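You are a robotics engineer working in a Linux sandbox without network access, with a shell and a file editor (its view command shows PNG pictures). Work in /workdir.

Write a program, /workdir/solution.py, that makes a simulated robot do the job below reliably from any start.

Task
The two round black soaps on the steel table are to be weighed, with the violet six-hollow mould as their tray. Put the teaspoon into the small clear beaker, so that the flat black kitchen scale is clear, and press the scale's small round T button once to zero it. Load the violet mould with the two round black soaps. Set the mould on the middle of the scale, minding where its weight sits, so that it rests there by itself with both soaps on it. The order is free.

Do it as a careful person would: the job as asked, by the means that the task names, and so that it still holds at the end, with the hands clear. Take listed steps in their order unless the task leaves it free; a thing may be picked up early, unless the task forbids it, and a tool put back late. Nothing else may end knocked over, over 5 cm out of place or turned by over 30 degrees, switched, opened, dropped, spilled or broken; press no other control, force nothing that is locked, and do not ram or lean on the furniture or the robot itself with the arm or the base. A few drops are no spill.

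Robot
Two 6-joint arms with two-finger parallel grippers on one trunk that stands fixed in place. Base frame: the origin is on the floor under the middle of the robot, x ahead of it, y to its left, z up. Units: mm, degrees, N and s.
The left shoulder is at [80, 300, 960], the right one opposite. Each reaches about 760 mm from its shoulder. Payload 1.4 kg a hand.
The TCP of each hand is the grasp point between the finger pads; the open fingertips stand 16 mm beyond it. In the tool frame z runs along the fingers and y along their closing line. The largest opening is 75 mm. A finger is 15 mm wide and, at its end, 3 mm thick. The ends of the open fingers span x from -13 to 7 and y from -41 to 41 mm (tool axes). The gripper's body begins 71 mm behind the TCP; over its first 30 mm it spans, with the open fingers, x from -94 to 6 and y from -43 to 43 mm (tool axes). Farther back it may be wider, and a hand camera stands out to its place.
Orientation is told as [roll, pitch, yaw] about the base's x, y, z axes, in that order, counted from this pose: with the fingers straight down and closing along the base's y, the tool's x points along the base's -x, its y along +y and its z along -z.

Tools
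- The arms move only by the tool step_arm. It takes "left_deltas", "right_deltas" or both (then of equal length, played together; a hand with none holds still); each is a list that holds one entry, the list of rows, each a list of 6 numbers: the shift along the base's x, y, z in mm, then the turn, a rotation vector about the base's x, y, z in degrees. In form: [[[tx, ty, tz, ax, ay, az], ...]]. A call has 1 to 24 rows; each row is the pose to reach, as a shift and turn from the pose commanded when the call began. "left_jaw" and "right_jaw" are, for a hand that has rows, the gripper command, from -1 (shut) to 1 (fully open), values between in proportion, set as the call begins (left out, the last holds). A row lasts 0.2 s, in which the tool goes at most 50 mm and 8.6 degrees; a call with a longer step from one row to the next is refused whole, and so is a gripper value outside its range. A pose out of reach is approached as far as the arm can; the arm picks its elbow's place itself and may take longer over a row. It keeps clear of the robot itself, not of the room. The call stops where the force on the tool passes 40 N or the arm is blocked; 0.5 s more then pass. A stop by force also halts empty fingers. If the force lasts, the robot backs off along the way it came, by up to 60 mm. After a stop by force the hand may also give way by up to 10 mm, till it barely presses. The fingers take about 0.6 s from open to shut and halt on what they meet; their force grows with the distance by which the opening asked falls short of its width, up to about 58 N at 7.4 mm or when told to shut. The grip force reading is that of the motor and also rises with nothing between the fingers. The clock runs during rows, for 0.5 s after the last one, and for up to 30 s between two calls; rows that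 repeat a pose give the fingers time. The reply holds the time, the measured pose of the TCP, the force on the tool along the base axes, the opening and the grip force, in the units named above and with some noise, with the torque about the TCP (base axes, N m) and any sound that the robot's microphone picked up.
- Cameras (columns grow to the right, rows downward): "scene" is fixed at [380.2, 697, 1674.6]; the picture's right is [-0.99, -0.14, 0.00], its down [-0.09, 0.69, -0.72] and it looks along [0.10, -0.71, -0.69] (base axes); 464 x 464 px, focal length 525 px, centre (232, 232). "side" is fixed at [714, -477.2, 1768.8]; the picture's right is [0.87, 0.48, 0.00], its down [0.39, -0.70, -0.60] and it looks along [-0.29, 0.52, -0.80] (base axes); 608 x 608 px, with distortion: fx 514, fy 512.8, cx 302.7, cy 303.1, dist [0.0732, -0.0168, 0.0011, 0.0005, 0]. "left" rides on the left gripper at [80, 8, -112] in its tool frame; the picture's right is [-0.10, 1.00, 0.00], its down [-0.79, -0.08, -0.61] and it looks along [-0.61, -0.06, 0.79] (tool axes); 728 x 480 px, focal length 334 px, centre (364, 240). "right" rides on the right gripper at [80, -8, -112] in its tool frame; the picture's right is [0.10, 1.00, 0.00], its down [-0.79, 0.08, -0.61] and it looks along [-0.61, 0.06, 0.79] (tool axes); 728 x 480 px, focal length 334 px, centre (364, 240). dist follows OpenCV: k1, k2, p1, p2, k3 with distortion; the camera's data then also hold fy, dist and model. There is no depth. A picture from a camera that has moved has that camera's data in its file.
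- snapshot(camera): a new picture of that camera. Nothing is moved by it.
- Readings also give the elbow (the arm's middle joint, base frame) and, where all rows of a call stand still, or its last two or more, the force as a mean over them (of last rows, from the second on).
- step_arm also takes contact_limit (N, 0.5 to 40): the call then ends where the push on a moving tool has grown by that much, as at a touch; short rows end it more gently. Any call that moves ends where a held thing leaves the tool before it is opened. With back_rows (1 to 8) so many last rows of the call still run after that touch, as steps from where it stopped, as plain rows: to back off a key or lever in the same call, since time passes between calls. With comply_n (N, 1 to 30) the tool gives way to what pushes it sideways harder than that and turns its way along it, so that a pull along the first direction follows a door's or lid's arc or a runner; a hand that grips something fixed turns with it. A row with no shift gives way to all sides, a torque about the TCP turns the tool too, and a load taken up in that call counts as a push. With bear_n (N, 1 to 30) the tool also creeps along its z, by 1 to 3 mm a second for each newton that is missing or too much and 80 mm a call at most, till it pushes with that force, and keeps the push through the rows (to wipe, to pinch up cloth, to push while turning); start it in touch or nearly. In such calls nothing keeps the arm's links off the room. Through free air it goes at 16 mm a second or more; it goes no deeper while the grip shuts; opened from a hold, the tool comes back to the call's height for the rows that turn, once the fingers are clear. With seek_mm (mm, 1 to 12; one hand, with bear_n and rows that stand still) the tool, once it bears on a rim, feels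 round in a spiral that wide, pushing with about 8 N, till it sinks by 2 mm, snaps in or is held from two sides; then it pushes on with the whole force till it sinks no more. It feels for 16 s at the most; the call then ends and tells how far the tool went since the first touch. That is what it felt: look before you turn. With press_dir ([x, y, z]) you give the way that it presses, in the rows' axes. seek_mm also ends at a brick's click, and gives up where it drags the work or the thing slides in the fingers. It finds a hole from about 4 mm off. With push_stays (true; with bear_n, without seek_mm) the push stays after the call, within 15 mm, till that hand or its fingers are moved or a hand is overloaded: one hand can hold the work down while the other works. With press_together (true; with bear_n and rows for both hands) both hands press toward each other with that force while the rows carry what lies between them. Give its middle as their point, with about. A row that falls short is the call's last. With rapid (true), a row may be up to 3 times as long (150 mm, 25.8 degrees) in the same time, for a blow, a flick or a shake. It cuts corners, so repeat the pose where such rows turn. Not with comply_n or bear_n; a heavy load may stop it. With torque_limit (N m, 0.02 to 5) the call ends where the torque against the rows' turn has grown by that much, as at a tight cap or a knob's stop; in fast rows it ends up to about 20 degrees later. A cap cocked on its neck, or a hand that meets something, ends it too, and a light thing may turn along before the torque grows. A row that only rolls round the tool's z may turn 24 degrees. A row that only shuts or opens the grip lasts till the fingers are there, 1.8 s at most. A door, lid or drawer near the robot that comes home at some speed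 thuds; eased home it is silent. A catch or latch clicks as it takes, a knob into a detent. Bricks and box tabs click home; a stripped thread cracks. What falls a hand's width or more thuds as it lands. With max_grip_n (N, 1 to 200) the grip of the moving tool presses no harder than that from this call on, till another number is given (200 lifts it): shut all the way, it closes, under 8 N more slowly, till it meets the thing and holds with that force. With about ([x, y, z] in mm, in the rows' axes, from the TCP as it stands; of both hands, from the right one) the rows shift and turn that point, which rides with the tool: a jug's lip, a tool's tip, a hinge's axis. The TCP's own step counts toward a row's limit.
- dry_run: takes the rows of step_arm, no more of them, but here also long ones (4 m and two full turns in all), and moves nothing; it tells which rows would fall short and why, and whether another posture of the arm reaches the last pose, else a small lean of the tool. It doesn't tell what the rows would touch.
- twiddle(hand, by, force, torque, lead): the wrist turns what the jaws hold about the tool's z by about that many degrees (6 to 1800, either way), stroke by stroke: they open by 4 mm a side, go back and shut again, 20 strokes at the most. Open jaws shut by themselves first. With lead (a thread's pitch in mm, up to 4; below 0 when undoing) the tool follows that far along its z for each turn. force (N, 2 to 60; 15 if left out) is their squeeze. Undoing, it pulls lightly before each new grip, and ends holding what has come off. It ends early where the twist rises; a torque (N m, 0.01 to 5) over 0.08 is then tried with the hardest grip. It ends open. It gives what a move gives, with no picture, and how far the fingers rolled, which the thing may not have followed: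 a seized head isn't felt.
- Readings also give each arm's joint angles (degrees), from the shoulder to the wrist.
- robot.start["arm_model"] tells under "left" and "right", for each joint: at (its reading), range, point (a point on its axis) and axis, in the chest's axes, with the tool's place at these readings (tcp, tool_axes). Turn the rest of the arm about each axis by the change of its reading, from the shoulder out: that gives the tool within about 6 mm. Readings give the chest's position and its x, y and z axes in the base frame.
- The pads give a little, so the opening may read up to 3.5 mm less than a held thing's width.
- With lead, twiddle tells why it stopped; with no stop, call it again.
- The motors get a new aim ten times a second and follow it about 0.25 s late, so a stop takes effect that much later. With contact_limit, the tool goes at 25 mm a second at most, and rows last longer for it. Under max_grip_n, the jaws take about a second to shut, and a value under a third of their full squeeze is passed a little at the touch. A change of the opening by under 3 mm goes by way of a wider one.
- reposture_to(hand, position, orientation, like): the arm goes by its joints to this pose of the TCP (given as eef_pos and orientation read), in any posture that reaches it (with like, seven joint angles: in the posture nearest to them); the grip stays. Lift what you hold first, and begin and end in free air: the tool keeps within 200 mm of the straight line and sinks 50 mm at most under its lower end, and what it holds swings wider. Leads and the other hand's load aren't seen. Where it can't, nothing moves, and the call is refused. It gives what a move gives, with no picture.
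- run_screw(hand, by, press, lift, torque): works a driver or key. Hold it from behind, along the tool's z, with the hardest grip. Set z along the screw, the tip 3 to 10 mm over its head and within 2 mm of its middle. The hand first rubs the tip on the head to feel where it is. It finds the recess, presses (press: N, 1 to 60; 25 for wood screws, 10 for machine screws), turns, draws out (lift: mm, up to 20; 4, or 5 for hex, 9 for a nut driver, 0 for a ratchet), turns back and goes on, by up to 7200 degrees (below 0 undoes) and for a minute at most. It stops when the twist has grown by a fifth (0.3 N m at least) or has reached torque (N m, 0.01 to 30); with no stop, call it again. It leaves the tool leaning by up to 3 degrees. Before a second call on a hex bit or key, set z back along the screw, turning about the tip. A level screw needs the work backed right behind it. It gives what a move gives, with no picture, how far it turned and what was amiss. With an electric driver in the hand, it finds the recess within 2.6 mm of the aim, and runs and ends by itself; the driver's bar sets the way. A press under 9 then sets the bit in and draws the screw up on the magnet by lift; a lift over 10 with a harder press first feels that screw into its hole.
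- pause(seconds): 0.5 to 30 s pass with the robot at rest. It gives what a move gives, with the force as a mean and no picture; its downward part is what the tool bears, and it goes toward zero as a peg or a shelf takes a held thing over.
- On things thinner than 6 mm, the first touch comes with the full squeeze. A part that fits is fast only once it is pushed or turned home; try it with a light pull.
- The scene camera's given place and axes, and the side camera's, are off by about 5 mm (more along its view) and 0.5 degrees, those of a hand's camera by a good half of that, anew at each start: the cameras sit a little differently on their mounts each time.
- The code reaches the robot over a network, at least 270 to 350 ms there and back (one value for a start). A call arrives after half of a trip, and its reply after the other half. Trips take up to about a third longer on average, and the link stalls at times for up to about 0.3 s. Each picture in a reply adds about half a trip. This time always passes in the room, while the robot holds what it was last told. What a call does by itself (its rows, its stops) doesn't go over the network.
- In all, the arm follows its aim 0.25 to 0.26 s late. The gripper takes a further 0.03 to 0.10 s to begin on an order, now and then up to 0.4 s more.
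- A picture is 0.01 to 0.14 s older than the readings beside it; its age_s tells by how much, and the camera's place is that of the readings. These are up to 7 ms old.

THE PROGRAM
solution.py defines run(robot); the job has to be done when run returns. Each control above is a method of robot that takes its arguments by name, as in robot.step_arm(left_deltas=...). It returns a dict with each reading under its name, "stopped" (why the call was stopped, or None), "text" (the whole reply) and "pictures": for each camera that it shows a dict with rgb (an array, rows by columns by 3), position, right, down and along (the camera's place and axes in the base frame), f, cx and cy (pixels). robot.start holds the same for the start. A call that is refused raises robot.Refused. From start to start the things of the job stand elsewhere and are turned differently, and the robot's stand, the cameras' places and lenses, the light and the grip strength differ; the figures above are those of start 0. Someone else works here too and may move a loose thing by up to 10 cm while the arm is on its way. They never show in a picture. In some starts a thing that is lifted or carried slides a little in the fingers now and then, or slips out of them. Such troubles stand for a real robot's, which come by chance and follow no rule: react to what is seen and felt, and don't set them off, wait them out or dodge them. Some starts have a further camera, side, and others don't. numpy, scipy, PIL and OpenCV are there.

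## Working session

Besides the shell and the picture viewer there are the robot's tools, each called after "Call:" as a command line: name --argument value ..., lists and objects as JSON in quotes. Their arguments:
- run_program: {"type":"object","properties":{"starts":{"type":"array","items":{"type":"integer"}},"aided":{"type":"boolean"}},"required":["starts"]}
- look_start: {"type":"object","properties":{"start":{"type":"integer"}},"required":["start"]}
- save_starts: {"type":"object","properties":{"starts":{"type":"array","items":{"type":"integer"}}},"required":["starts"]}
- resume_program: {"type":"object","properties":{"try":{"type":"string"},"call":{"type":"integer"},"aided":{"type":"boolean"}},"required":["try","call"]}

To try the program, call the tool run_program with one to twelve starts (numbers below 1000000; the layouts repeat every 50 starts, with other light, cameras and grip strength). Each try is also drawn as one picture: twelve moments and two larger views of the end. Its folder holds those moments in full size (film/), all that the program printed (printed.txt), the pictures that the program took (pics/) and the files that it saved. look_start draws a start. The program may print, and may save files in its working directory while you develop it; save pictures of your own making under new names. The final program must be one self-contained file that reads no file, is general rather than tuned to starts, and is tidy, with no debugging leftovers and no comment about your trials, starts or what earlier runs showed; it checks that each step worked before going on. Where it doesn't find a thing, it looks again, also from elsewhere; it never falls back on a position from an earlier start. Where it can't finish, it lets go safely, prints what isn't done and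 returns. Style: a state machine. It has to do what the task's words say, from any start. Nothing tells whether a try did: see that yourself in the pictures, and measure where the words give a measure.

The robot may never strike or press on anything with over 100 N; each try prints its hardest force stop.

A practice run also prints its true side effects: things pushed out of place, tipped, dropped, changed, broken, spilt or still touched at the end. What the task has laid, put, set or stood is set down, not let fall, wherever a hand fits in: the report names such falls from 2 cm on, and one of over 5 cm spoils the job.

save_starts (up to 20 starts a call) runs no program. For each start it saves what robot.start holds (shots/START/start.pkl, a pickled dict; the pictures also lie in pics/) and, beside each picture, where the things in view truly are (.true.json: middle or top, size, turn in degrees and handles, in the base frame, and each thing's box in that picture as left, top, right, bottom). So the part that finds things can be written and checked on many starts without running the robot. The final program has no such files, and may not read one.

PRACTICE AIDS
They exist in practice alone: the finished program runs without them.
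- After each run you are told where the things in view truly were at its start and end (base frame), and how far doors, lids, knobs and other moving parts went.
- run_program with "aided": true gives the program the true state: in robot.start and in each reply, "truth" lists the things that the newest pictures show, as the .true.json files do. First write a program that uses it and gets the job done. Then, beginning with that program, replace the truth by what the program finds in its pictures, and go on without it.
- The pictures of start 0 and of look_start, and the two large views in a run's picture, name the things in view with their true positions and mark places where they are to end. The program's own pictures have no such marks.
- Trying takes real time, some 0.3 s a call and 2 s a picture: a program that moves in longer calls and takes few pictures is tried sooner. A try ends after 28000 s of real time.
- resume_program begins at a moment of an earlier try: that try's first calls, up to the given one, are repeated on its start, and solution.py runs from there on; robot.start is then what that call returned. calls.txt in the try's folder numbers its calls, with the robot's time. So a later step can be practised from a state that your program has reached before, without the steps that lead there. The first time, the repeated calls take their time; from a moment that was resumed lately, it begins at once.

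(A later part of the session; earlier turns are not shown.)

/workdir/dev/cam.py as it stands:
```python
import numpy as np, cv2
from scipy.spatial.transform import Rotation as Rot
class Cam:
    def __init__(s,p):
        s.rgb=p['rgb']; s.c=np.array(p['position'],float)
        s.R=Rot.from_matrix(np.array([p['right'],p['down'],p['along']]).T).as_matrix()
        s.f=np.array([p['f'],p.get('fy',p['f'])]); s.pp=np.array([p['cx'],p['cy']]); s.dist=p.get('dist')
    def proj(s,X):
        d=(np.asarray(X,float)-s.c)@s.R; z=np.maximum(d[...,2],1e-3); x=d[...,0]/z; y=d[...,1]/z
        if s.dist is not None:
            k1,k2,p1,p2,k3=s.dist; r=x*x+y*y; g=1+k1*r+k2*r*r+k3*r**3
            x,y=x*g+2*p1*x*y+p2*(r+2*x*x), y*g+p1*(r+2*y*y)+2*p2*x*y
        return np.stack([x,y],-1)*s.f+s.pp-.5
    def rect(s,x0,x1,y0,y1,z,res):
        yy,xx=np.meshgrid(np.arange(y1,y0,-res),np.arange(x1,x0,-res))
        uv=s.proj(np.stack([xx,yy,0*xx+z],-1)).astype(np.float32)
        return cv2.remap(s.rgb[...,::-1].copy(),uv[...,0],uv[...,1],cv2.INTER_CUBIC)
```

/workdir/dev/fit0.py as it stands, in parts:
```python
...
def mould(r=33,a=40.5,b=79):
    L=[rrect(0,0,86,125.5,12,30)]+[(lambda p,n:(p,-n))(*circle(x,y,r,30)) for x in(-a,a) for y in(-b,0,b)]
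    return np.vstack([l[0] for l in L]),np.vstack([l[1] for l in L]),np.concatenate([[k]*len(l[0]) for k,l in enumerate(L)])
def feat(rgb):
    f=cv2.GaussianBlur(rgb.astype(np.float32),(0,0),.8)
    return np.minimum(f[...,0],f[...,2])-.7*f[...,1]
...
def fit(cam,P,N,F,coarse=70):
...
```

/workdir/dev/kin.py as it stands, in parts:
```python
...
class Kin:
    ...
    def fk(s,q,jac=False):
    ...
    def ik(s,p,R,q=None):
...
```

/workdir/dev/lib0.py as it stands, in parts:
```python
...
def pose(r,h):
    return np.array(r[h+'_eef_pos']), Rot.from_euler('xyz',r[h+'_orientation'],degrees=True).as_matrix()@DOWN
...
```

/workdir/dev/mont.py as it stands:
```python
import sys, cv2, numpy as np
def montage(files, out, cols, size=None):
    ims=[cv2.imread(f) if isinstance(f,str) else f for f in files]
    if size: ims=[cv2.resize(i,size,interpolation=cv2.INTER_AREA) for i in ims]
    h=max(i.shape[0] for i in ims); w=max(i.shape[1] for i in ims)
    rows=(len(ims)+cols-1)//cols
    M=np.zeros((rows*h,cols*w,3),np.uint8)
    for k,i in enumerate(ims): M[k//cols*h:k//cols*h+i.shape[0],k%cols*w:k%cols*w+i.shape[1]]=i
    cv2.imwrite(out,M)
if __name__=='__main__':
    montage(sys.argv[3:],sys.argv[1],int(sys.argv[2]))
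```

Call:
run_program --starts '[0,9,26,33]' --aided true

```text
start 0: the program ran to its end; ended at 136 s after 92 calls; force stops 0; side effects: none; picture: runs/006_start0/film.png
truly, at the start (base frame, mm): teaspoon middle [582.0, 136.0, 925.0], turned 50.0 degrees; lab beaker middle [575.0, 327.0, 947.0], turned -67.0 degrees; kitchen scale tare button middle [484.0, 95.0, 919.0], slid to -0.0 (shut 0.0, open 2.0); round charcoal soap middle [480.0, -280.0, 912.0], turned -90.0 degrees; left violet soap mould middle [520.0, -80.0, 915.0], turned 0.0 degrees; round charcoal soap middle [600.0, -280.0, 912.0], turned -90.0 degrees; kitchen scale pan top [588.0, 150.0, 918.0], turned -90.0 degrees; kitchen scale middle [570.0, 150.0, 909.0], turned -90.0 degrees
truly, at the end (base frame, mm): teaspoon middle [582.0, 136.0, 925.0], turned 50.0 degrees; lab beaker middle [575.0, 327.0, 947.0], turned -67.0 degrees; kitchen scale tare button middle [484.0, 95.0, 919.0], slid to -0.0 (shut 0.0, open 2.0); round charcoal soap middle [480.0, -280.0, 912.0], turned -90.0 degrees; left violet soap mould middle [520.0, -80.0, 915.0], turned 0.0 degrees; round charcoal soap middle [600.0, -280.0, 912.0], turned -90.0 degrees; kitchen scale pan top [588.0, 150.0, 918.0], turned -90.0 degrees; kitchen scale middle [570.0, 150.0, 909.0], turned -90.0 degrees; splash goggles middle [766.0, 541.0, 919.0], turned -87.0 degrees
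truly, parts that move: kitchen scale tare button slides from 0 (shut) to 2 (open) mm: -0 at the start, -0 to -0 on the way, -0 at the end

start 9: the program ran to its end; ended at 127 s after 92 calls; force stops 0; side effects: none; picture: runs/006_start9/film.png
truly, at the start (base frame, mm): teaspoon middle [502.0, 131.0, 925.0], turned -158.0 degrees; lab beaker middle [584.0, 333.0, 947.0], turned -51.0 degrees; kitchen scale tare button middle [434.0, 45.0, 919.0], slid to -0.0 (shut 0.0, open 2.0); round charcoal soap middle [430.0, -330.0, 912.0], turned -90.0 degrees; left violet soap mould middle [470.0, -130.0, 915.0], turned 0.0 degrees; round charcoal soap middle [550.0, -330.0, 912.0], turned -90.0 degrees; kitchen scale pan top [538.0, 100.0, 918.0], turned -90.0 degrees; kitchen scale middle [520.0, 100.0, 909.0], turned -90.0 degrees; splash goggles middle [716.0, 491.0, 919.0], turned -87.0 degrees
truly, at the end (base frame, mm): teaspoon middle [502.0, 131.0, 925.0], turned -158.0 degrees; lab beaker middle [584.0, 333.0, 947.0], turned -51.0 degrees; kitchen scale tare button middle [434.0, 45.0, 919.0], slid to -0.0 (shut 0.0, open 2.0); round charcoal soap middle [430.0, -330.0, 912.0], turned -90.0 degrees; left violet soap mould middle [470.0, -130.0, 915.0], turned 0.0 degrees; round charcoal soap middle [550.0, -330.0, 912.0], turned -90.0 degrees; kitchen scale pan top [538.0, 100.0, 918.0], turned -90.0 degrees; kitchen scale middle [520.0, 100.0, 909.0], turned -90.0 degrees; splash goggles middle [716.0, 491.0, 919.0], turned -87.0 degrees; jug of lye solution middle [790.0, 300.0, 972.0], turned 110.0 degrees; cordless stick blender middle [825.0, -385.0, 1085.0], turned -90.0 degrees
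truly, parts that move: kitchen scale tare button slides from 0 (shut) to 2 (open) mm: -0 at the start, -0 to -0 on the way, -0 at the end

start 26: the program ran to its end; ended at 133 s after 92 calls; force stops 0; side effects: none; picture: runs/006_start26/film.png
truly, at the start (base frame, mm): teaspoon middle [673.0, 32.0, 925.0], turned 46.0 degrees; lab beaker middle [676.0, 227.0, 947.0], turned 130.0 degrees; kitchen scale tare button middle [534.0, -5.0, 919.0], slid to -0.0 (shut 0.0, open 2.0); round charcoal soap middle [530.0, -380.0, 912.0], turned -90.0 degrees; left violet soap mould middle [570.0, -180.0, 915.0], turned 0.0 degrees; round charcoal soap middle [650.0, -380.0, 912.0], turned -90.0 degrees; kitchen scale pan top [638.0, 50.0, 918.0], turned -90.0 degrees; kitchen scale middle [620.0, 50.0, 909.0], turned -90.0 degrees; splash goggles middle [816.0, 441.0, 919.0], turned -87.0 degrees
truly, at the end (base frame, mm): teaspoon middle [673.0, 32.0, 925.0], turned 46.0 degrees; lab beaker middle [676.0, 227.0, 947.0], turned 130.0 degrees; kitchen scale tare button middle [534.0, -5.0, 919.0], slid to -0.0 (shut 0.0, open 2.0); round charcoal soap middle [530.0, -380.0, 912.0], turned -90.0 degrees; left violet soap mould middle [570.0, -180.0, 915.0], turned 0.0 degrees; round charcoal soap middle [650.0, -380.0, 912.0], turned -90.0 degrees; kitchen scale pan top [638.0, 50.0, 918.0], turned -90.0 degrees; kitchen scale middle [620.0, 50.0, 909.0], turned -90.0 degrees; splash goggles middle [816.0, 441.0, 919.0], turned -87.0 degrees
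truly, parts that move: kitchen scale tare button slides from 0 (shut) to 2 (open) mm: -0 at the start, -0 to -0 on the way, -0 at the end
{'left': (array([ 492.63891778,    3.2229556 , 1049.57720979]), array([[-0.60312406,  0.66040417,  0.44733399],
       [ 0.60889393,  0.74345647, -0.27662369],
       [-0.51525679,  0.10554055, -0.85051257]]))} t: 38.0
left_eef_pos: [487.3, 5.3, 1040.1]
left_orientation: [6.5, -30.2, -44.8]
left_force: [-0.3, -0.2, -1.0]
left_ft_torque: [-0.01, 0.05, 0.02]
left_gripper_width: 75.1
left_grasp_force: 0.1
left_joint angles: [35.9, 52.6, 0.0, 15.2, 81.4, 92.0, -7.7]
left_elbow: [246.2, 165.6, 1120.1]
left hand out of reach, approached as far as the arm can: row 1 (row 1: the arm can't take that pose from this posture; short by 5.0 mm and 0.0 degrees)
right_eef_pos: [397.9, -301.6, 1067.2]
right_orientation: [-0.1, -21.0, 0.0]
right_force: [1.4, 0.4, 0.1]
right_ft_torque: [-0.02, 0.01, 0.04]
right_gripper_width: 75.2
right_grasp_force: 0.1
right_joint angles: [-0.2, 7.8, 0.0, 76.1, 75.1, 90.0, -0.2]
right_elbow: [116.3, -299.9, 1221.0]
left joints allow a turn about the tool's z of: [110.0, -130.0]
chest position: [-0.0, -0.0, 960.0]
chest axes: [[1.0, 0.0, 0.0], [0.0, 1.0, 0.0], [0.0, 0.0, 1.0]]

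start 33: the program ran to its end; ended at 138 s after 92 calls; force stops 0; side effects: none; picture: runs/006_start33/film.png
truly, at the start (base frame, mm): teaspoon middle [627.0, 84.0, 925.0], turned 142.0 degrees; lab beaker middle [534.0, 327.0, 947.0], turned -7.0 degrees; kitchen scale tare button middle [534.0, 45.0, 919.0], slid to -0.0 (shut 0.0, open 2.0); round charcoal soap middle [530.0, -330.0, 912.0], turned -90.0 degrees; left violet soap mould middle [570.0, -130.0, 915.0], turned 0.0 degrees; round charcoal soap middle [650.0, -330.0, 912.0], turned -90.0 degrees; kitchen scale pan top [638.0, 100.0, 918.0], turned -90.0 degrees; kitchen scale middle [620.0, 100.0, 909.0], turned -90.0 degrees; splash goggles middle [816.0, 491.0, 919.0], turned -87.0 degrees
truly, at the end (base frame, mm): teaspoon middle [627.0, 84.0, 925.0], turned 142.0 degrees; lab beaker middle [534.0, 327.0, 947.0], turned -7.0 degrees; kitchen scale tare button middle [534.0, 45.0, 919.0], slid to -0.0 (shut 0.0, open 2.0); round charcoal soap middle [530.0, -330.0, 912.0], turned -90.0 degrees; left violet soap mould middle [570.0, -130.0, 915.0], turned 0.0 degrees; round charcoal soap middle [650.0, -330.0, 912.0], turned -90.0 degrees; kitchen scale pan top [638.0, 100.0, 918.0], turned -90.0 degrees; kitchen scale middle [620.0, 100.0, 909.0], turned -90.0 degrees
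truly, parts that move: kitchen scale tare button slides from 0 (shut) to 2 (open) mm: -0 at the start, -0 to -0 on the way, -0 at the end
```

```bash
cd /workdir; cat > dev/t.py <<'E'
import pickle, sys
sys.path.insert(0,'dev')
from lib0 import *
from kin import Kin
np.set_printoptions(precision=2,suppress=True,linewidth=170)
for s in (0,9,26,33):
    st,log,pics=pickle.load(open(f'runs/006_start{s}/log.pkl','rb'))
    for h in('left','right'):
        K=Kin(st,h); prev=K.at; E=[];D=[];pc=K.at;FE=[];X=[]
        for cmd,r,n,hold in log:
            qc=K.ik(*cmd[h]); q=np.array(r[h+'_joint angles'])[K.k]; q2=K.ik(*pose(r,h))
            if np.abs(qc-pc).max()>1e-3 or hold==5 and abs(cmd[h][0][0]-400)>.01:
                if s==0 and h=='left': print(n,hold,'dq',qc-pc,'lag',qc-q,'mv',q-prev)
                if n>1: E.append(qc-q); D.append(qc-pc); X.append(K.fk(qc)[0])
            FE.append(np.r_[K.fk(q)[0]-pose(r,h)[0],q-q2])
            prev=q; pc=qc
        E=np.array(E);D=np.array(D)
        out=[]
        for j in range(6):
            ok=abs(D[:,j])>3; A=np.stack([np.ones(ok.sum()),np.sign(D[ok,j])],1); c=np.linalg.lstsq(A,E[ok,j],rcond=None)[0]; out.append((c[0],c[1],np.std(E[ok,j]-A@c)))
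        out=np.array(out); print(s,h,'bias',out[:,0],'lag',out[:,1],'res',out[:,2]); 
        if s==0: print('  fk-read',np.mean(FE,0),np.std(FE,0))
E
python3 dev/t.py
```

```text
4 1 dq [ -0.24 -13.94 -19.06  21.29  -0.29   0.25] lag [-0.45 -0.37 -0.67  0.44 -0.19 -0.56] mv [  0.21 -13.57 -18.39  20.85  -0.1    0.81]
3 1 dq [ -0.05  13.53 -23.12  -0.41  -0.01  -0.05] lag [-0.2   0.66 -1.09  0.63 -0.1  -0.2 ] mv [ -0.3  12.5 -22.7  -0.6  -0.1  -0.4]
9 1 dq [ 32.32  18.91 -22.64  -3.58  -2.57  72.35] lag [-0.07  0.77 -0.53 -0.34  0.03  0.15] mv [ 32.2  18.8 -23.2  -2.6  -2.7  72. ]
6 1 dq [ -7.89 -16.94  27.35 -12.8  -14.68 -41.58] lag [-0.27 -0.27 -0.18 -0.04 -0.35 -0.53] mv [ -7.7 -15.9  27.  -13.1 -14.3 -40.9]
6 1 dq [ 11.76   1.61  -3.33   2.27  36.63 -13.01] lag [ 0.2   0.24  0.69 -0.57  0.48 -0.44] mv [ 11.3   1.1  -4.2   2.8  35.8 -13.1]
1 5 dq [0. 0. 0. 0. 0. 0.] lag [ 0.2   0.14  0.69 -0.57  0.48 -0.44] mv [0.  0.1 0.  0.  0.  0. ]
1 0 dq [-0.2   0.65 -1.26  0.54 -0.1  -0.18] lag [ 0.1   0.59 -0.47 -0.03  0.48 -0.32] mv [-0.1  0.2 -0.1  0.  -0.1 -0.3]
1 0 dq [-0.49  0.32  0.25 -0.72 -0.26 -0.45] lag [ 0.    0.71 -0.32 -0.44  0.22 -0.26] mv [-0.4  0.2  0.1 -0.3  0.  -0.5]
1 0 dq [-0.27 -1.62  2.05 -0.51 -0.14 -0.24] lag [-0.07 -0.7   0.43 -0.45  0.08 -0.31] mv [-0.2 -0.2  1.3 -0.5  0.  -0.2]
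1 0 dq [ 0.14 -0.47  0.69 -0.18  0.07  0.12] lag [-0.03 -0.67  0.61 -0.42  0.15 -0.18] mv [ 0.1 -0.5  0.5 -0.2  0.   0. ]
1 0 dq [-0.26  0.45 -0.53  0.01 -0.13 -0.23] lag [-0.18 -0.22  0.08 -0.32  0.12 -0.31] mv [-0.1  0.   0.  -0.1 -0.1 -0.1]
1 1 dq [ 1.08  0.66 -1.19  0.85  0.56  0.98] lag [ 0.2   0.34 -0.21  0.03  0.28  0.16] mv [ 0.7  0.1 -0.9  0.5  0.4  0.5]
6 1 dq [  3.65  28.58 -34.31  -2.72  -6.09 -35.04] lag [ 0.35  0.92 -1.02  0.81 -0.22 -0.08] mv [  3.5  28.  -33.5  -3.5  -5.6 -34.8]
5 1 dq [-26.05 -32.18  45.92 -14.96 -42.19  -5.56] lag [ 0.09 -0.56  0.59 -0.36 -0.01 -0.03] mv [-25.8 -30.7  44.3 -13.8 -42.4  -5.6]
6 1 dq [ 42.89  20.2  -37.44  21.75  62.56  35.74] lag [ 0.28  1.54 -2.65  1.59  0.55  0.61] mv [ 42.7  18.1 -34.2  19.8  62.   35.1]
1 5 dq [0. 0. 0. 0. 0. 0.] lag [ 0.28  1.44 -2.45  1.59  0.55  0.61] mv [ 0.   0.1 -0.2  0.   0.   0. ]
1 0 dq [-0.23 -0.54  0.75 -0.33 -0.14 -0.22] lag [ 0.16  1.   -1.49  1.06  0.42  0.39] mv [-0.1 -0.1 -0.2  0.2  0.   0. ]
1 0 dq [ 0.09  1.09 -2.19  1.14  0.05  0.08] lag [ 0.14  1.19 -1.68  1.1   0.47  0.47] mv [ 0.1  0.9 -2.   1.1  0.   0. ]
1 0 dq [-0.54  0.83 -0.79 -0.33 -0.32 -0.52] lag [-0.09  0.83 -1.17  0.77  0.15  0.05] mv [-0.3  1.2 -1.3  0.   0.  -0.1]
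1 0 dq [ 0.16  0.02  0.48 -0.41  0.1   0.16] lag [-0.03  0.75 -0.7   0.36  0.25  0.21] mv [0.1 0.1 0.  0.  0.  0. ]
1 0 dq [ 0.02  1.04 -2.73  1.69  0.01  0.02] lag [-0.01  0.79 -1.03  0.75  0.26  0.23] mv [ 0.   1.  -2.4  1.3  0.   0. ]
1 1 dq [ 0.5  -2.45  4.48 -1.76  0.3   0.48] lag [ 0.18 -0.76 -0.35 -0.11  0.35  0.31] mv [ 0.3 -0.9  3.8 -0.9  0.2  0.4]
7 1 dq [-12.8    6.22 -12.69  14.65 -14.87 -51.42] lag [-0.11 -0.14  0.96 -0.46 -0.12 -0.11] mv [-12.5   5.6 -14.   15.  -14.4 -51. ]
4 1 dq [-18.94 -32.01  44.4  -17.53 -30.57 -27.3 ] lag [-0.25 -0.55  0.76 -0.39 -0.49 -0.41] mv [-18.8 -31.6  44.6 -17.6 -30.2 -27. ]
4 1 dq [ 12.74  21.46 -23.73   4.9   20.11  33.64] lag [-0.01  0.51  0.13  0.01  0.22  0.03] mv [ 12.5  20.4 -23.1   4.5  19.4  33.2]
1 5 dq [0. 0. 0. 0. 0. 0.] lag [-0.01  0.51  0.13  0.01  0.22  0.03] mv [0. 0. 0. 0. 0. 0.]
1 0 dq [ 0.06 -0.23 -0.11  0.35  0.03  0.05] lag [0.05 0.28 0.32 0.06 0.25 0.18] mv [ 0.   0.  -0.3  0.3  0.  -0.1]
1 0 dq [ 0.25  0.29 -0.02 -0.24  0.13  0.22] lag [ 0.2   0.57  0.29 -0.18  0.38  0.3 ] mv [0.1 0.  0.  0.  0.  0.1]
1 0 dq [-0.23  0.06  1.14 -1.23 -0.12 -0.2 ] lag [ 0.07  0.53  0.14 -0.1   0.26  0.1 ] mv [-0.1  0.1  1.3 -1.3  0.   0. ]
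1 0 dq [-0.36  0.6  -1.49  0.85 -0.18 -0.32] lag [-0.09  0.63 -0.76  0.44  0.08 -0.22] mv [-0.2  0.5 -0.6  0.3  0.   0. ]
1 0 dq [-0.2  -0.98  2.18 -1.22 -0.1  -0.17] lag [-0.29 -0.34  0.02  0.02 -0.02 -0.29] mv [ 0.   0.   1.4 -0.8  0.  -0.1]
1 1 dq [ 0.48  0.26 -1.69  1.49  0.24  0.41] lag [ 0.09 -0.09 -0.67  0.61  0.22  0.13] mv [ 0.1  0.  -1.   0.9  0.   0. ]
4 1 dq [-12.85   1.59   0.86  -3.35 -11.94  14.72] lag [-0.06  0.41 -0.01  0.06 -0.52  0.45] mv [-12.7   1.1   0.2  -2.8 -11.2  14.4]
7 1 dq [  9.04 -19.16  33.27 -31.51   5.1  -34.03] lag [ 0.08 -0.76  0.66 -0.65 -0.02 -0.38] mv [  8.9 -18.   32.6 -30.8   4.6 -33.2]
13 1 dq [-33.88   1.72 -17.65  42.88  -1.48  51.48] lag [ 0.1   0.76 -0.89  0.43 -0.1   0.6 ] mv [-33.9   0.2 -16.1  41.8  -1.4  50.5]
0 left bias [ 0.03  0.11 -0.05  0.06  0.01  0.04] lag [0.11 0.61 0.51 0.34 0.3  0.32] res [0.15 0.39 0.87 0.49 0.2  0.21]
  fk-read [-0.1  -0.03  0.01  0.01 -0.01  0.    0.    0.02  0.01] [0.21 0.2  0.22 0.03 0.06 0.09 0.06 0.04 0.04]
0 right bias [-0.04  0.01  0.14 -0.19  0.05 -0.06] lag [0.25 0.55 0.27 0.36 0.29 0.33] res [0.12 0.38 0.61 0.46 0.18 0.12]
  fk-read [-0.09  0.02 -0.01 -0.   -0.01  0.01  0.   -0.02 -0.02] [0.19 0.24 0.23 0.03 0.05 0.08 0.06 0.05 0.04]
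9 left bias [-0.01 -0.08  0.08  0.15 -0.01 -0.04] lag [0.12 0.48 0.02 0.13 0.37 0.27] res [0.22 0.55 0.89 0.39 0.13 0.17]
9 right bias [ 0.07 -0.12 -0.05 -0.07  0.09  0.1 ] lag [0.25 0.57 0.24 0.2  0.31 0.38] res [0.18 0.24 0.36 0.28 0.27 0.18]Traceback (most recent call last):
  File "/workdir/dev/t.py", line 12, in <module>
    if np.abs(qc-pc).max()>1e-3 or hold==5 and abs(cmd[h][0][0]-400)>.01:
              ~~^~~
TypeError: unsupported operand type(s) for -: 'NoneType' and 'float'
```

```bash
cd /workdir; cat > dev/t.py <<'E'
import pickle, sys
sys.path.insert(0,'dev')
from lib0 import *
from kin import Kin
from scipy.optimize import least_squares
np.set_printoptions(precision=2,suppress=True,linewidth=170)
for s in (0,9,26,33):
    st,log,pics=pickle.load(open(f'runs/006_start{s}/log.pkl','rb'))
    for h in('left','right'):
        K=Kin(st,h); pc=pose(st,h); q=K.at; segs=[]
        for cmd,r,n,hold in log:
            p,R=cmd[h]
            if np.allclose(p,pc[0]): continue
            rv=Rot.from_matrix(R@pc[1].T).as_rotvec(); Q=[]
            for t in np.linspace(0,1,n+1)[1:]:
                q1=K.ik(pc[0]+(p-pc[0])*t,Rot.from_rotvec(rv*t).as_matrix()@pc[1],q)
                if q1 is not None: q=q1
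                Q.append(q)
            pc=(p,R); segs.append((np.array(Q),K.ik(*pose(r,h),q),n,np.linalg.inv(K.fk(q,True)[2]),K.fk(q,True)[2],q1 is not None and q[2]>22))
        def sim(x,cart=False):
            L=x[:6]; b=x[6:12]; q=K.at.copy(); E=[]
            for Q,qm,n,Ji,J,ok in segs:
                for qc in Q:
                    qc=qc+b+Ji[:,:3]@x[12:15]
                    q=np.clip(q,qc-L,qc+L)
                if ok: E.append((J@(q-qm)) if cart else q-qm)
                q=qm.copy()
            return np.array(E)
        o=least_squares(lambda x:np.r_[sim(x).ravel(),x[6:12]*.5,x[12:]*.03],np.r_[[.3,.6,.6,.4,.3,.3],np.zeros(9)])
        print(s,h,'L',o.x[:6],'b',o.x[6:12],'c',o.x[12:],'rms',sim(o.x).std(0),'cart',sim(o.x,True).std(0)[:3], 'start',st[h+'_eef_pos'])
E
python3 dev/t.py
```

```text
0 left L [0.14 0.6  0.52 0.43 0.3  0.3 ] b [ 0.32 -0.35  0.65 -0.19  0.13  0.26] c [2.36 1.23 0.13] rms [0.12 0.27 0.51 0.35 0.13 0.2 ] cart [0.85 0.84 1.64] start [306.8, 299.8, 885.2]
0 right L [0.25 0.62 0.46 0.44 0.34 0.29] b [-0.21  0.17  0.31 -0.34 -0.12 -0.13] c [-1.67  1.    2.01] rms [0.11 0.22 0.35 0.22 0.11 0.12] cart [0.92 0.92 1.4 ] start [306.7, -298.4, 884.5]
9 left L [0.19 0.69 0.45 0.41 0.3  0.23] b [-0.17  0.58  1.3  -1.74 -0.02 -0.12] c [-4.49  1.23  7.73] rms [0.2  0.3  0.4  0.27 0.13 0.17] cart [0.89 1.36 1.5 ] start [304.1, 300.5, 886.0]
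9 right L [0.24 0.63 0.44 0.27 0.43 0.37] b [-0.19  0.64  0.48 -0.9  -0.14 -0.25] c [-3.3   0.22  5.21] rms [0.13 0.18 0.26 0.18 0.11 0.16] cart [0.87 0.92 1.4 ] start [300.2, -245.7, 884.1]
26 left L [0.24 0.3  0.12 0.22 0.38 0.29] b [ 0.81 -0.06 -0.02  0.28  0.57  0.66] c [ 3.01  5.41 -3.31] rms [0.12 0.86 1.75 1.04 0.15 0.17] cart [2.11 1.03 3.31] start [398.0, 299.7, 886.4]
26 right L [0.12 0.58 0.42 0.41 0.21 0.33] b [ 0.04 -0.45  0.52  0.09  0.02 -0.05] c [ 2.14 -0.07 -0.76] rms [0.1  0.16 0.23 0.21 0.1  0.1 ] cart [0.55 0.74 1.15] start [397.6, -302.0, 885.5]
33 left L [0.2  0.58 0.42 0.4  0.35 0.28] b [ 0.08  0.02  0.27 -0.04  0.14  0.1 ] c [ 0.62 -0.09  0.3 ] rms [0.1  0.33 0.74 0.37 0.13 0.12] cart [0.88 0.79 2.12] start [397.7, 300.6, 884.9]
33 right L [0.15 0.46 0.41 0.37 0.36 0.18] b [ 0.16 -0.11 -0.31  0.65  0.09  0.12] c [ 1.48 -0.44 -2.2 ] rms [0.11 0.15 0.21 0.18 0.11 0.13] cart [0.7  0.63 1.2 ] start [396.8, -300.2, 884.1]
```

```bash
cd /workdir; cat > dev/t2.py <<'E'
import pickle, sys
sys.path.insert(0,'dev')
from fit0 import *
from lib0 import pose
from kin import Kin
np.set_printoptions(precision=1,suppress=True,linewidth=150)
out={}
for s in (0,9,26,33):
    st,log,pics=pickle.load(open(f'runs/006_start{s}/log.pkl','rb'))
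    m=np.array([t['centre'] for t in st['truth'] if 'mould' in t['name']][0])
    P,N,K=mould(); P=P+m-[0,0,15]
    for c,r,rd in pics:
        cam=Cam(r['pictures'][c]); c2,e,ok,n,u=fit(cam,P,N,feat(cam.rgb))
        p,R=pose(rd,c); Q=c2.R@cam.R.T; p2=c2.c+Q@(p-cam.c); inl=ok&(abs(e)<1)
        if s==9: print(s,c,p,'dTCP',p2-p,'dRot',Rot.from_matrix(Q).as_rotvec(degrees=True),inl.sum(),ok.sum(),np.array(rd[c+'_joint angles'])[[0,1,3,4,5,6]])
        if inl.sum()>150 and inl.sum()>.85*ok.sum(): out.setdefault((s,c),[]).append((rd,cam.c,cam.R,c2.c,c2.R,Kin(st,c)))
pickle.dump(out,open('dev/calib.pkl','wb')); print({k:len(v) for k,v in out.items()})
E
python3 dev/t2.py
```

```text
9 left [ 398.3  300.2 1070.4] dTCP [ 4.8 -2.9  5. ] dRot [ 3.2 -1.8 -3.4] 68 69 [ 0.   7.1 76.3 74.7 90.  -0.1]
9 right [ 398.6 -298.8 1069.8] dTCP [-8.4  4.2  1.4] dRot [-0.6  0.5 -2.9] 291 300 [ 0.4  7.3 76.2 74.7 90.6  0.6]
9 left [ 387.3   22.2 1065.3] dTCP [ 3.1 -5.7  3.4] dRot [ 1.7 -4.8 -2.6] 408 408 [31.9 14.  75.8 57.2 77.1 37.1]
9 left [ 408.8   49.4 1065.2] dTCP [ 1.7 -7.4  8.2] dRot [ 2.1 -2.7 -2.8] 336 344 [ 41.8  19.   66.4  64.8 111.9  23.5]
9 left [ 434.8  135.6 1080.5] dTCP [ 1.4 -9.1  7.9] dRot [ 2.5 -3.7 -3. ] 302 315 [ 24.7   9.7  75.3  59.9  86.3 -24.1]
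9 left [ 476.    13.5 1053. ] dTCP [  1.9 -10.7   7.4] dRot [ 1.8 -3.9 -2.8] 343 351 [ 35.4  36.8  42.3  67.8  86.6 -23.4]
9 left [ 516.2   43.7 1044.7] dTCP [ 1.8 -9.5  6.1] dRot [ 2.4 -4.3 -2.7] 220 221 [26.3 39.4 41.2 63.7 79.2 -4.3]
9 left [ 448.5  -43.6 1051.6] dTCP [ 2.6 -9.5  5.2] dRot [ 1.6 -4.6 -2.5] 278 284 [37.4 34.5 49.  58.7 80.6 12.6]
9 left [ 445.6   10.6 1065.2] dTCP [  0.7 -12.6   6.3] dRot [ 1.6 -3.2 -3.1] 326 333 [ 42.9  35.7  41.1  73.8 100.7 -27.2]
9 left [ 493.    -0.4 1082.6] dTCP [ -2.2 -14.1   8.6] dRot [ 1.9 -3.5 -2.9] 321 333 [ 39.8  43.1  27.2  72.9  96.5 -39. ]
9 left [ 453.6   68.6 1048.9] dTCP [  1.  -11.4   6.3] dRot [ 2.  -3.8 -3.2] 296 317 [ 31.9  24.1  62.3  62.6  89.  -18.4]
9 left [ 425.4   76.4 1045.2] dTCP [ 3.4 -6.5  2.4] dRot [ 1.8 -3.6 -3.9] 319 321 [27.5 27.8 55.3 76.5 87.8 31.9]
9 left [ 404.4   97.7 1067.9] dTCP [ 2.4 -9.2  5.5] dRot [ 1.8 -4.3 -3.2] 346 361 [ 27.2  14.   70.7  66.8  78.9 -12.5]
9 right [ 436.7 -287.2 1028.2] dTCP [-10.1   1.5  -0.4] dRot [-0.8  2.5 -2.7] 301 331 [ -7.8  13.4  81.1  66.2  59.2 -34.6]
9 right [ 452.8 -144.7 1014.9] dTCP [-8.2 -0.7 -0.2] dRot [-0.5  0.6 -3. ] 249 261 [22.2 20.8 72.9 61.7 89.9 -6.4]
9 right [ 495.7 -139.6 1030.4] dTCP [-5.6 -6.8 -2.3] dRot [-0.7  1.6 -2.7] 178 196 [ 22.5  12.8  86.9  46.1  81.5 -83.5]
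9 right [ 461.  -123.1 1027.5] dTCP [-4.7  4.4  0.7] dRot [-0.3 -0.  -2.7] 258 267 [22.7 22.2 68.5 65.7 98.9 51.8]
9 right [ 465.8 -240.5 1010.2] dTCP [-8.8  0.9  2.1] dRot [-1.2  0.7 -2.8] 277 283 [  9.2  28.3  61.3  76.   86.5 -21.6]
9 right [ 441.1 -122.4 1048. ] dTCP [-4.8  2.2 -0.1] dRot [-0.3 -0.1 -2.9] 255 270 [ 26.5  23.1  61.6  73.1 102.5  35.7]
9 right [ 481.  -109.5 1026.7] dTCP [-4.9 -8.5  1.8] dRot [-1.3  0.5 -3. ] 187 202 [ 29.6  30.8  56.5  74.9  89.7 -75.5]
9 right [ 414.2 -119.2 1045.9] dTCP [-5.7  2.9 -0.9] dRot [-0.5  1.3 -2.9] 290 298 [16.6  5.  91.9 49.1 73.9 37.3]
9 right [ 426.4 -256.7 1003. ] dTCP [-8.7  2.4  0.2] dRot [-0.8  1.9 -2.9] 316 333 [ -2.8  12.3  88.1  60.1  65.8 -10.3]
9 right [ 438.4 -117.5 1051. ] dTCP [-3.4  2.1  1.1] dRot [-0.5  0.3 -3.1] 287 303 [20.6 16.  73.1 66.  90.3 60.4]
9 right [ 408.5 -254.7 1075.9] dTCP [-8.8  3.2  0.6] dRot [-0.6  0.6 -3. ] 309 331 [ 7.8  8.  74.5 73.  90.2 -2.4]
{(0, 'left'): 12, (0, 'right'): 12, (9, 'right'): 12, (9, 'left'): 11, (26, 'left'): 12, (26, 'right'): 12, (33, 'left'): 12, (33, 'right'): 12}
```

```bash
cd /workdir; cat > dev/t2.py <<'E'
import pickle, sys
sys.path.insert(0,'dev')
from fit0 import *
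from lib0 import pose
from kin import Kin
np.set_printoptions(precision=2,suppress=True,linewidth=190)
out=pickle.load(open('dev/calib.pkl','rb'))
def skew(v): return np.array([[0,-v[2],v[1]],[v[2],0,-v[0]],[-v[1],v[0],0]])
def design(K,q):
    p,R,J,P=K.fk(q,True); A=J[3:].T
    M=np.zeros((6,6)); M[:3,:3]=R; M[3:,3:]=R   # tool-frame offset
    B=np.zeros((6,6)); B[:3,:3]=np.eye(3); B[3:,3:]=np.eye(3); B[:3,3:]=-skew(p-P[0])*np.pi/180
    hand=p+R@[-43,0,-110]; masses=[(2,(P[1]+P[2])/2,1.2),(3,(P[2]+P[3])/2,1.),(4,P[4],.45),(6,hand,1.0)]
    tau=np.array([sum(A[j]@np.cross(c-P[j],[0,0,-m*9.81e-3]) for k,c,m in masses if j<k) for j in range(6)])
    return p,R,J,M,B,J*tau,tau
D={}
for key,L in out.items():
    rows=[]
    for rd,c,Rc,c2,R2,K in L:
        h=key[1]; q=np.array(rd[h+'_joint angles'])[K.k]; p,R,J,M,B,G,tau=design(K,q)
        Q=R2@Rc.T; y=np.r_[c2+Q@(p-c)-p,Rot.from_matrix(Q).as_rotvec(degrees=True)]
        rows.append((y,J,M,B,G,tau))
    D[key]=rows
W=np.array([1,1,1,4,4,4.])
for name,parts in (('J+M',(1,2)),('J+M+G',(1,2,4)),('J+M+B+G',(1,2,3,4))):
    print(name)
    for key,rows in D.items():
        A=np.vstack([np.hstack([r[k] for k in parts])*W[:,None] for r in rows]); y=np.concatenate([r[0]*W for r in rows])
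        pri=np.concatenate([{1:[2]*6,2:[3,3,3,.5,.5,.5],3:[3,3,3,.3,.3,.3],4:[.2,.2,.2,1,1,1]}[k] for k in parts])
        x=np.linalg.solve(A.T@A+np.diag(.5/pri**2),A.T@y); e=(y-A@x).reshape(-1,6)/W
        print(key,'rms',np.sqrt((e**2).mean(0)),x if name!='J+M+B+G' else x[12:18])
print(np.array([r[5] for r in rows]))
E
python3 dev/t2.py
```

```text
J+M
(0, 'left') rms [0.79 1.43 1.06 0.16 0.14 0.11] [-0.78  0.98 -0.7   2.06 -0.87 -1.2  -1.81 -0.2   4.6   0.26 -0.06  0.08]
(0, 'right') rms [0.5  0.87 0.84 0.16 0.16 0.14] [ 0.15 -0.19  0.11  0.58  0.51  1.88 -0.26  2.08 -1.82  0.    0.07  0.07]
(9, 'right') rms [0.7  0.91 0.66 0.16 0.14 0.15] [ 0.62 -0.12 -0.18  1.01  2.01  2.97  3.78  2.59 -1.16 -0.19  0.01  0.13]
(9, 'left') rms [1.15 0.89 0.94 0.15 0.24 0.14] [ 1.64 -0.74  0.97 -2.04  2.42 -2.94 -3.95 -2.6  -1.05 -0.   -0.29  0.24]
(26, 'left') rms [1.16 1.62 1.03 0.17 0.1  0.16] [-1.37  1.31 -1.5   2.65 -2.43 -2.75 -1.61 -0.19  3.79  0.01  0.05  0.18]
(26, 'right') rms [1.41 1.38 1.42 0.22 0.2  0.16] [-1.37 -0.45  1.02 -0.53 -2.78  3.22  1.81  2.02 -1.33 -0.07 -0.35  0.16]
(33, 'left') rms [1.22 0.88 0.4  0.15 0.09 0.12] [-0.44 -0.14  0.33  0.51 -0.3  -0.06  3.37  0.79 -0.24 -0.24  0.13 -0.01]
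(33, 'right') rms [0.75 1.05 0.92 0.2  0.15 0.15] [ 0.1  -0.87  0.96 -1.13 -1.11 -0.35 -2.93 -1.11  0.15 -0.17  0.01  0.  ]
J+M+G
(0, 'left') rms [0.67 1.34 0.89 0.18 0.09 0.11] [-0.78  1.13 -1.4   1.26 -0.96 -1.22 -1.64 -0.01  5.42  0.15 -0.07  0.08  0.   -0.02  0.08  1.04  0.12 -0.05]
(0, 'right') rms [0.47 0.89 0.58 0.14 0.11 0.12] [ 0.21 -0.83 -0.55  0.16  0.63  1.95 -0.22  2.02 -0.38 -0.06  0.09  0.08  0.    0.06  0.1   0.67  0.59 -0.02]
(9, 'right') rms [0.65 0.91 0.58 0.09 0.09 0.14] [ 0.61 -0.56 -1.35  0.94  1.99  2.96  3.83  2.62  0.52 -0.22  0.01  0.13  0.    0.05  0.16  0.54  1.04 -0.04]
(9, 'left') rms [0.94 0.93 0.53 0.12 0.19 0.15] [ 1.62 -2.13  1.3  -1.83  2.4  -2.95 -4.39 -2.76  0.43  0.01 -0.15  0.24  0.    0.11  0.02 -0.36  1.08  0.02]
(26, 'left') rms [0.9  1.62 0.86 0.15 0.09 0.16] [-1.37  1.24 -2.18  1.86 -2.49 -2.76 -1.62 -0.02  5.19 -0.07  0.04  0.17  0.   -0.    0.09  0.99  0.06  0.  ]
(26, 'right') rms [1.46 1.34 0.89 0.19 0.22 0.14] [-1.33 -0.99  2.73 -0.83 -2.7   3.26  1.44  1.93 -1.78 -0.13 -0.35  0.16  0.    0.06 -0.26  0.12 -0.66  0.02]
(33, 'left') rms [0.97 0.8  0.41 0.14 0.07 0.13] [-0.46 -0.03  0.19 -0.17 -0.38 -0.09  3.48  0.95  1.21 -0.31  0.1  -0.01  0.   -0.02 -0.02  0.98  0.29  0.1 ]
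(33, 'right') rms [0.76 1.08 0.76 0.2  0.13 0.16] [ 0.08 -1.19  0.76 -1.16 -1.15 -0.37 -2.95 -1.08  0.98 -0.15 -0.01 -0.    0.    0.04  0.02  0.2   0.46  0.01]
J+M+B+G
(0, 'left') rms [0.61 0.78 0.5  0.11 0.06 0.1 ] [ 7.55  0.41 -1.71  0.26 -0.43  0.01]
(0, 'right') rms [0.42 0.74 0.43 0.11 0.1  0.12] [ 0.75 -0.18 -1.53 -0.35 -0.28  0.  ]
(9, 'right') rms [0.3  0.65 0.32 0.08 0.08 0.12] [ 2.32  1.67  0.08 -0.4   0.15  0.01]
(9, 'left') rms [0.6  0.61 0.43 0.06 0.09 0.14] [-4.83 -5.17 -1.9   0.25  0.02 -0.02]
(26, 'left') rms [0.81 0.86 0.63 0.09 0.09 0.14] [ 7.9  -0.96 -5.    0.09 -0.36  0.02]
(26, 'right') rms [0.69 0.89 0.41 0.12 0.08 0.12] [-4.21 -5.01 -0.84 -0.27 -0.55 -0.02]
(33, 'left') rms [0.78 0.61 0.39 0.11 0.09 0.12] [ 4.24  2.3  -1.13  0.17  0.01 -0.  ]
(33, 'right') rms [0.53 0.74 0.37 0.11 0.05 0.13] [-2.79  2.24 -2.37 -0.21 -0.31 -0.01]
[[ 0.    6.35  5.27  0.72 -0.    0.  ]
 [ 0.    8.63  5.15  0.7   0.19 -0.  ]
 [ 0.    7.63  6.05  1.24  0.03  0.01]
 [ 0.    6.43  5.89  1.16 -0.14 -0.  ]
 [ 0.    6.31  5.93  1.11 -0.14 -0.  ]
 [ 0.    9.22  5.31  0.82  0.23  0.  ]
 [ 0.    4.74  5.78  1.02 -0.15  0.01]
 [ 0.    7.82  5.18  0.58 -0.01 -0.  ]
 [ 0.    4.53  6.02  1.27  0.03  0.01]
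 [ 0.    6.38  5.51  0.77 -0.05 -0.  ]
 [ 0.    7.27  6.06  1.23 -0.   -0.  ]
 [ 0.    4.42  6.05  1.23  0.12  0.  ]]
```

```bash
cd /workdir; cat > dev/t3.py <<'E'
import pickle, sys
sys.path.insert(0,'dev')
from fit0 import *
from lib0 import pose
from mont import montage
np.set_printoptions(precision=2,suppress=True,linewidth=190)
ims={'left':[],'right':[]}; M={'left':[],'right':[]}
for i in range(50):
    if i==16: continue
    s=pickle.load(open(f'shots/{i}/start.pkl','rb'))
    for h in ims:
        c=Cam(s['pictures'][h]); p,R=pose(s,h); ims[h].append(c.rgb); M[h].append(np.r_[R.T@(c.c-p),(R.T@c.R).T.ravel(),c.f[0],c.pp,c.rgb.shape[:2],s[h+'_gripper_width']])
out=[]
for h in ims:
    print(h,np.round(np.mean(M[h],0),4).tolist(),np.std(M[h],0))
    m=np.median(ims[h],0).astype(np.uint8)[...,::-1]
    out.append((255*(m/255.)**.6).astype(np.uint8))
montage(out,'dev/m.png',2)
E
python3 dev/t3.py
```

```text
left [79.9598, 7.7521, -111.8727, -0.0975, 0.9952, -0.0001, -0.787, -0.0771, -0.6122, -0.6092, -0.0596, 0.7907, 333.5, 364.0, 240.0, 480.0, 728.0, 74.9857] [1.   0.91 0.17 0.   0.   0.   0.   0.   0.   0.   0.   0.   0.   0.   0.   0.   0.   0.16]
right [80.0071, -7.983, -111.7993, 0.0975, 0.9952, -0.0001, -0.787, 0.077, -0.6121, -0.6092, 0.0598, 0.7908, 333.5, 364.0, 240.0, 480.0, 728.0, 75.0327] [0.93 0.92 0.18 0.   0.   0.   0.   0.   0.   0.   0.   0.   0.   0.   0.   0.   0.   0.13]
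```

View /workdir/dev/m.png

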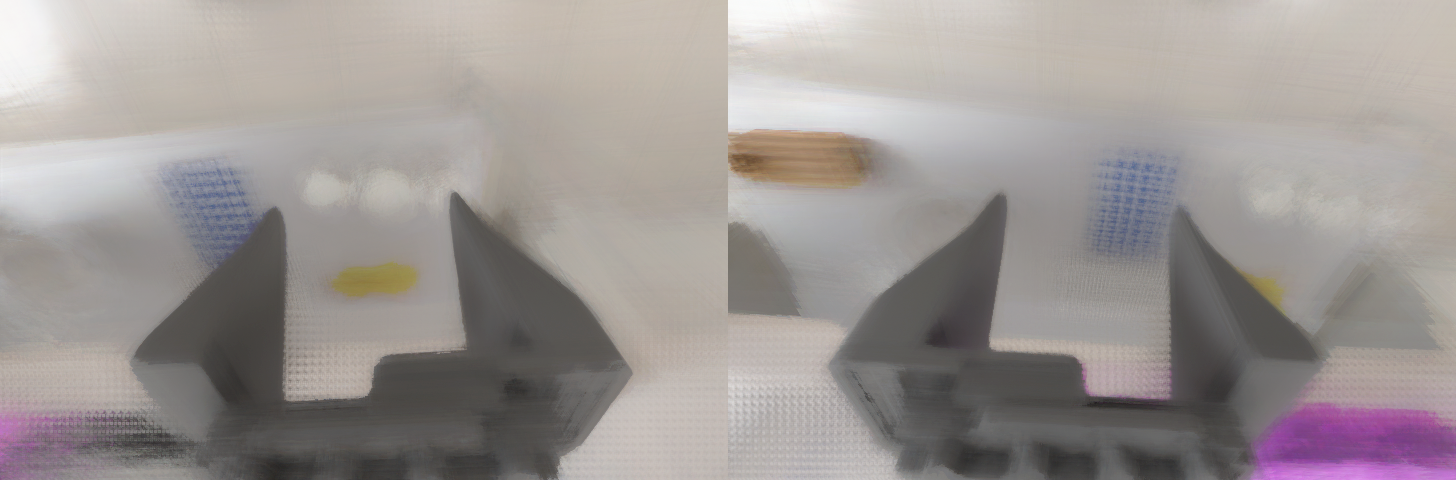

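```bash
cd /workdir; cat > dev/t3.py <<'E'
import pickle, sys
sys.path.insert(0,'dev')
from fit0 import *
from lib0 import pose
from scipy.optimize import least_squares
np.set_printoptions(precision=2,suppress=True,linewidth=190)
data=[]
for i in range(50):
    if i==16: continue
    s=pickle.load(open(f'shots/{i}/start.pkl','rb'))
    for h in('left','right'):
        c=Cam(s['pictures'][h]); p,R=pose(s,h); c.c=R.T@(c.c-p); c.R=R.T@c.R
        g=cv2.GaussianBlur(np.log(c.rgb.max(2).astype(np.float32)+20),(0,0),.7)
        # silhouette per row from the bright side
        data.append((h,c,g))
for h in('left','right'):
    L=[d for d in data if d[0]==h]; med=np.median([d[2] for d in L],0); c=copy.copy(L[0][1]); c.c=np.mean([d[1].c for d in L],0)
    thr=(med[290,470]+med[290,420])/2 if h=='left' else (med[290,250]+med[290,300])/2
    for r in list(range(194,230,6))+list(range(230,350,15)):
        row=med[r,100:640]<thr; k=np.flatnonzero(np.diff(row.astype(int)))+100.5
        o=[]
        if len(k)==2: k=np.r_[np.nan,np.nan,k] if h=='left' else np.r_[k,np.nan,np.nan]
        if len(k)!=4: continue
        for j,u in enumerate(k):
            d=c.R@np.r_[(np.array([u,r])+.5-c.pp)/c.f,1]
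            t=(6-c.c[0])/d[0] if j in(0,3) else ((-37.5 if j==1 else 37.5)-c.c[1])/d[1]
            o.append(np.round(c.c+t*d,1).tolist())
        print(h,r,o)
E
python3 dev/t3.py
```

```text
left 194 [[nan, nan, nan], [nan, nan, nan], [7.9, 37.5, 7.6], [6.0, 40.3, 10.3]]
left 200 [[nan, nan, nan], [nan, nan, nan], [3.4, 37.5, 10.2], [6.0, 41.6, 5.3]]
left 206 [[nan, nan, nan], [nan, nan, nan], [0.9, 37.5, 9.4], [6.0, 42.4, 0.5]]
left 212 [[6.0, -41.6, 8.7], [1.4, -37.5, 15.1], [-2.8, 37.5, 10.4], [6.0, 43.2, -3.9]]
left 218 [[6.0, -42.7, 4.3], [-2.1, -37.5, 15.4], [-4.2, 37.5, 7.9], [6.0, 45.0, -8.3]]
left 230 [[6.0, -45.6, -3.9], [-7.5, -37.5, 13.4], [-8.3, 37.5, 4.6], [6.0, 51.4, -16.8]]
left 245 [[6.0, -49.7, -13.0], [-12.8, -37.5, 9.0], [-13.6, 37.5, 0.8], [6.0, 51.8, -25.3]]
left 260 [[6.0, -54.1, -21.1], [-18.2, -37.5, 4.5], [-17.6, 37.5, -4.4], [6.0, 54.2, -33.1]]
left 275 [[6.0, -53.3, -29.0], [-21.4, -37.5, -2.2], [-20.2, 37.5, -11.0], [6.0, 56.7, -40.1]]
left 290 [[6.0, -55.4, -35.8], [-25.6, -37.5, -7.5], [-25.3, 37.5, -14.7], [6.0, 59.2, -46.4]]
left 305 [[6.0, -57.4, -42.0], [-28.5, -37.5, -13.7], [-29.1, 37.5, -19.6], [6.0, 60.4, -52.0]]
left 320 [[6.0, -59.8, -47.7], [-32.4, -37.5, -18.8], [-32.7, 37.5, -24.4], [6.0, 60.5, -57.0]]
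left 335 [[6.0, -61.7, -52.9], [-36.3, -37.5, -23.7], [-34.7, 37.5, -30.2], [6.0, 60.5, -61.6]]
right 200 [[6.0, -41.9, 5.2], [2.2, -37.5, 12.1], [nan, nan, nan], [nan, nan, nan]]
right 206 [[6.0, -42.7, 0.5], [-1.5, -37.5, 13.2], [nan, nan, nan], [nan, nan, nan]]
right 212 [[6.0, -43.5, -4.0], [-4.2, -37.5, 12.5], [4.0, 37.5, 11.4], [6.0, 39.5, 8.7]]
right 218 [[6.0, -44.3, -8.2], [-5.6, -37.5, 9.9], [1.5, 37.5, 10.4], [6.0, 41.1, 4.3]]
right 224 [[6.0, -44.6, -12.2], [-7.1, -37.5, 7.4], [-1.9, 37.5, 10.6], [6.0, 41.7, 0.0]]
right 230 [[6.0, -46.0, -16.1], [-8.5, -37.5, 4.9], [-3.6, 37.5, 8.4], [6.0, 42.3, -4.1]]
right 245 [[6.0, -49.6, -25.0], [-13.9, -37.5, 1.2], [-11.6, 37.5, 7.6], [6.0, 44.6, -13.4]]
right 260 [[6.0, -53.6, -33.0], [-17.9, -37.5, -4.1], [-17.9, 37.5, 4.3], [6.0, 47.7, -21.6]]
right 275 [[6.0, -56.6, -40.1], [-21.9, -37.5, -9.3], [-21.1, 37.5, -2.3], [6.0, 51.3, -29.0]]
right 290 [[6.0, -58.6, -46.4], [-24.3, -37.5, -15.6], [-25.2, 37.5, -7.7], [6.0, 53.9, -35.7]]
right 305 [[6.0, -59.6, -52.0], [-28.0, -37.5, -20.5], [-29.2, 37.5, -12.9], [6.0, 56.5, -41.9]]
right 320 [[6.0, -59.3, -56.9], [-31.7, -37.5, -25.2], [-33.1, 37.5, -18.1], [6.0, 59.3, -47.5]]
right 335 [[6.0, -59.3, -61.5], [-33.7, -37.5, -30.9], [-35.8, 37.5, -23.9], [6.0, 61.9, -52.7]]
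```

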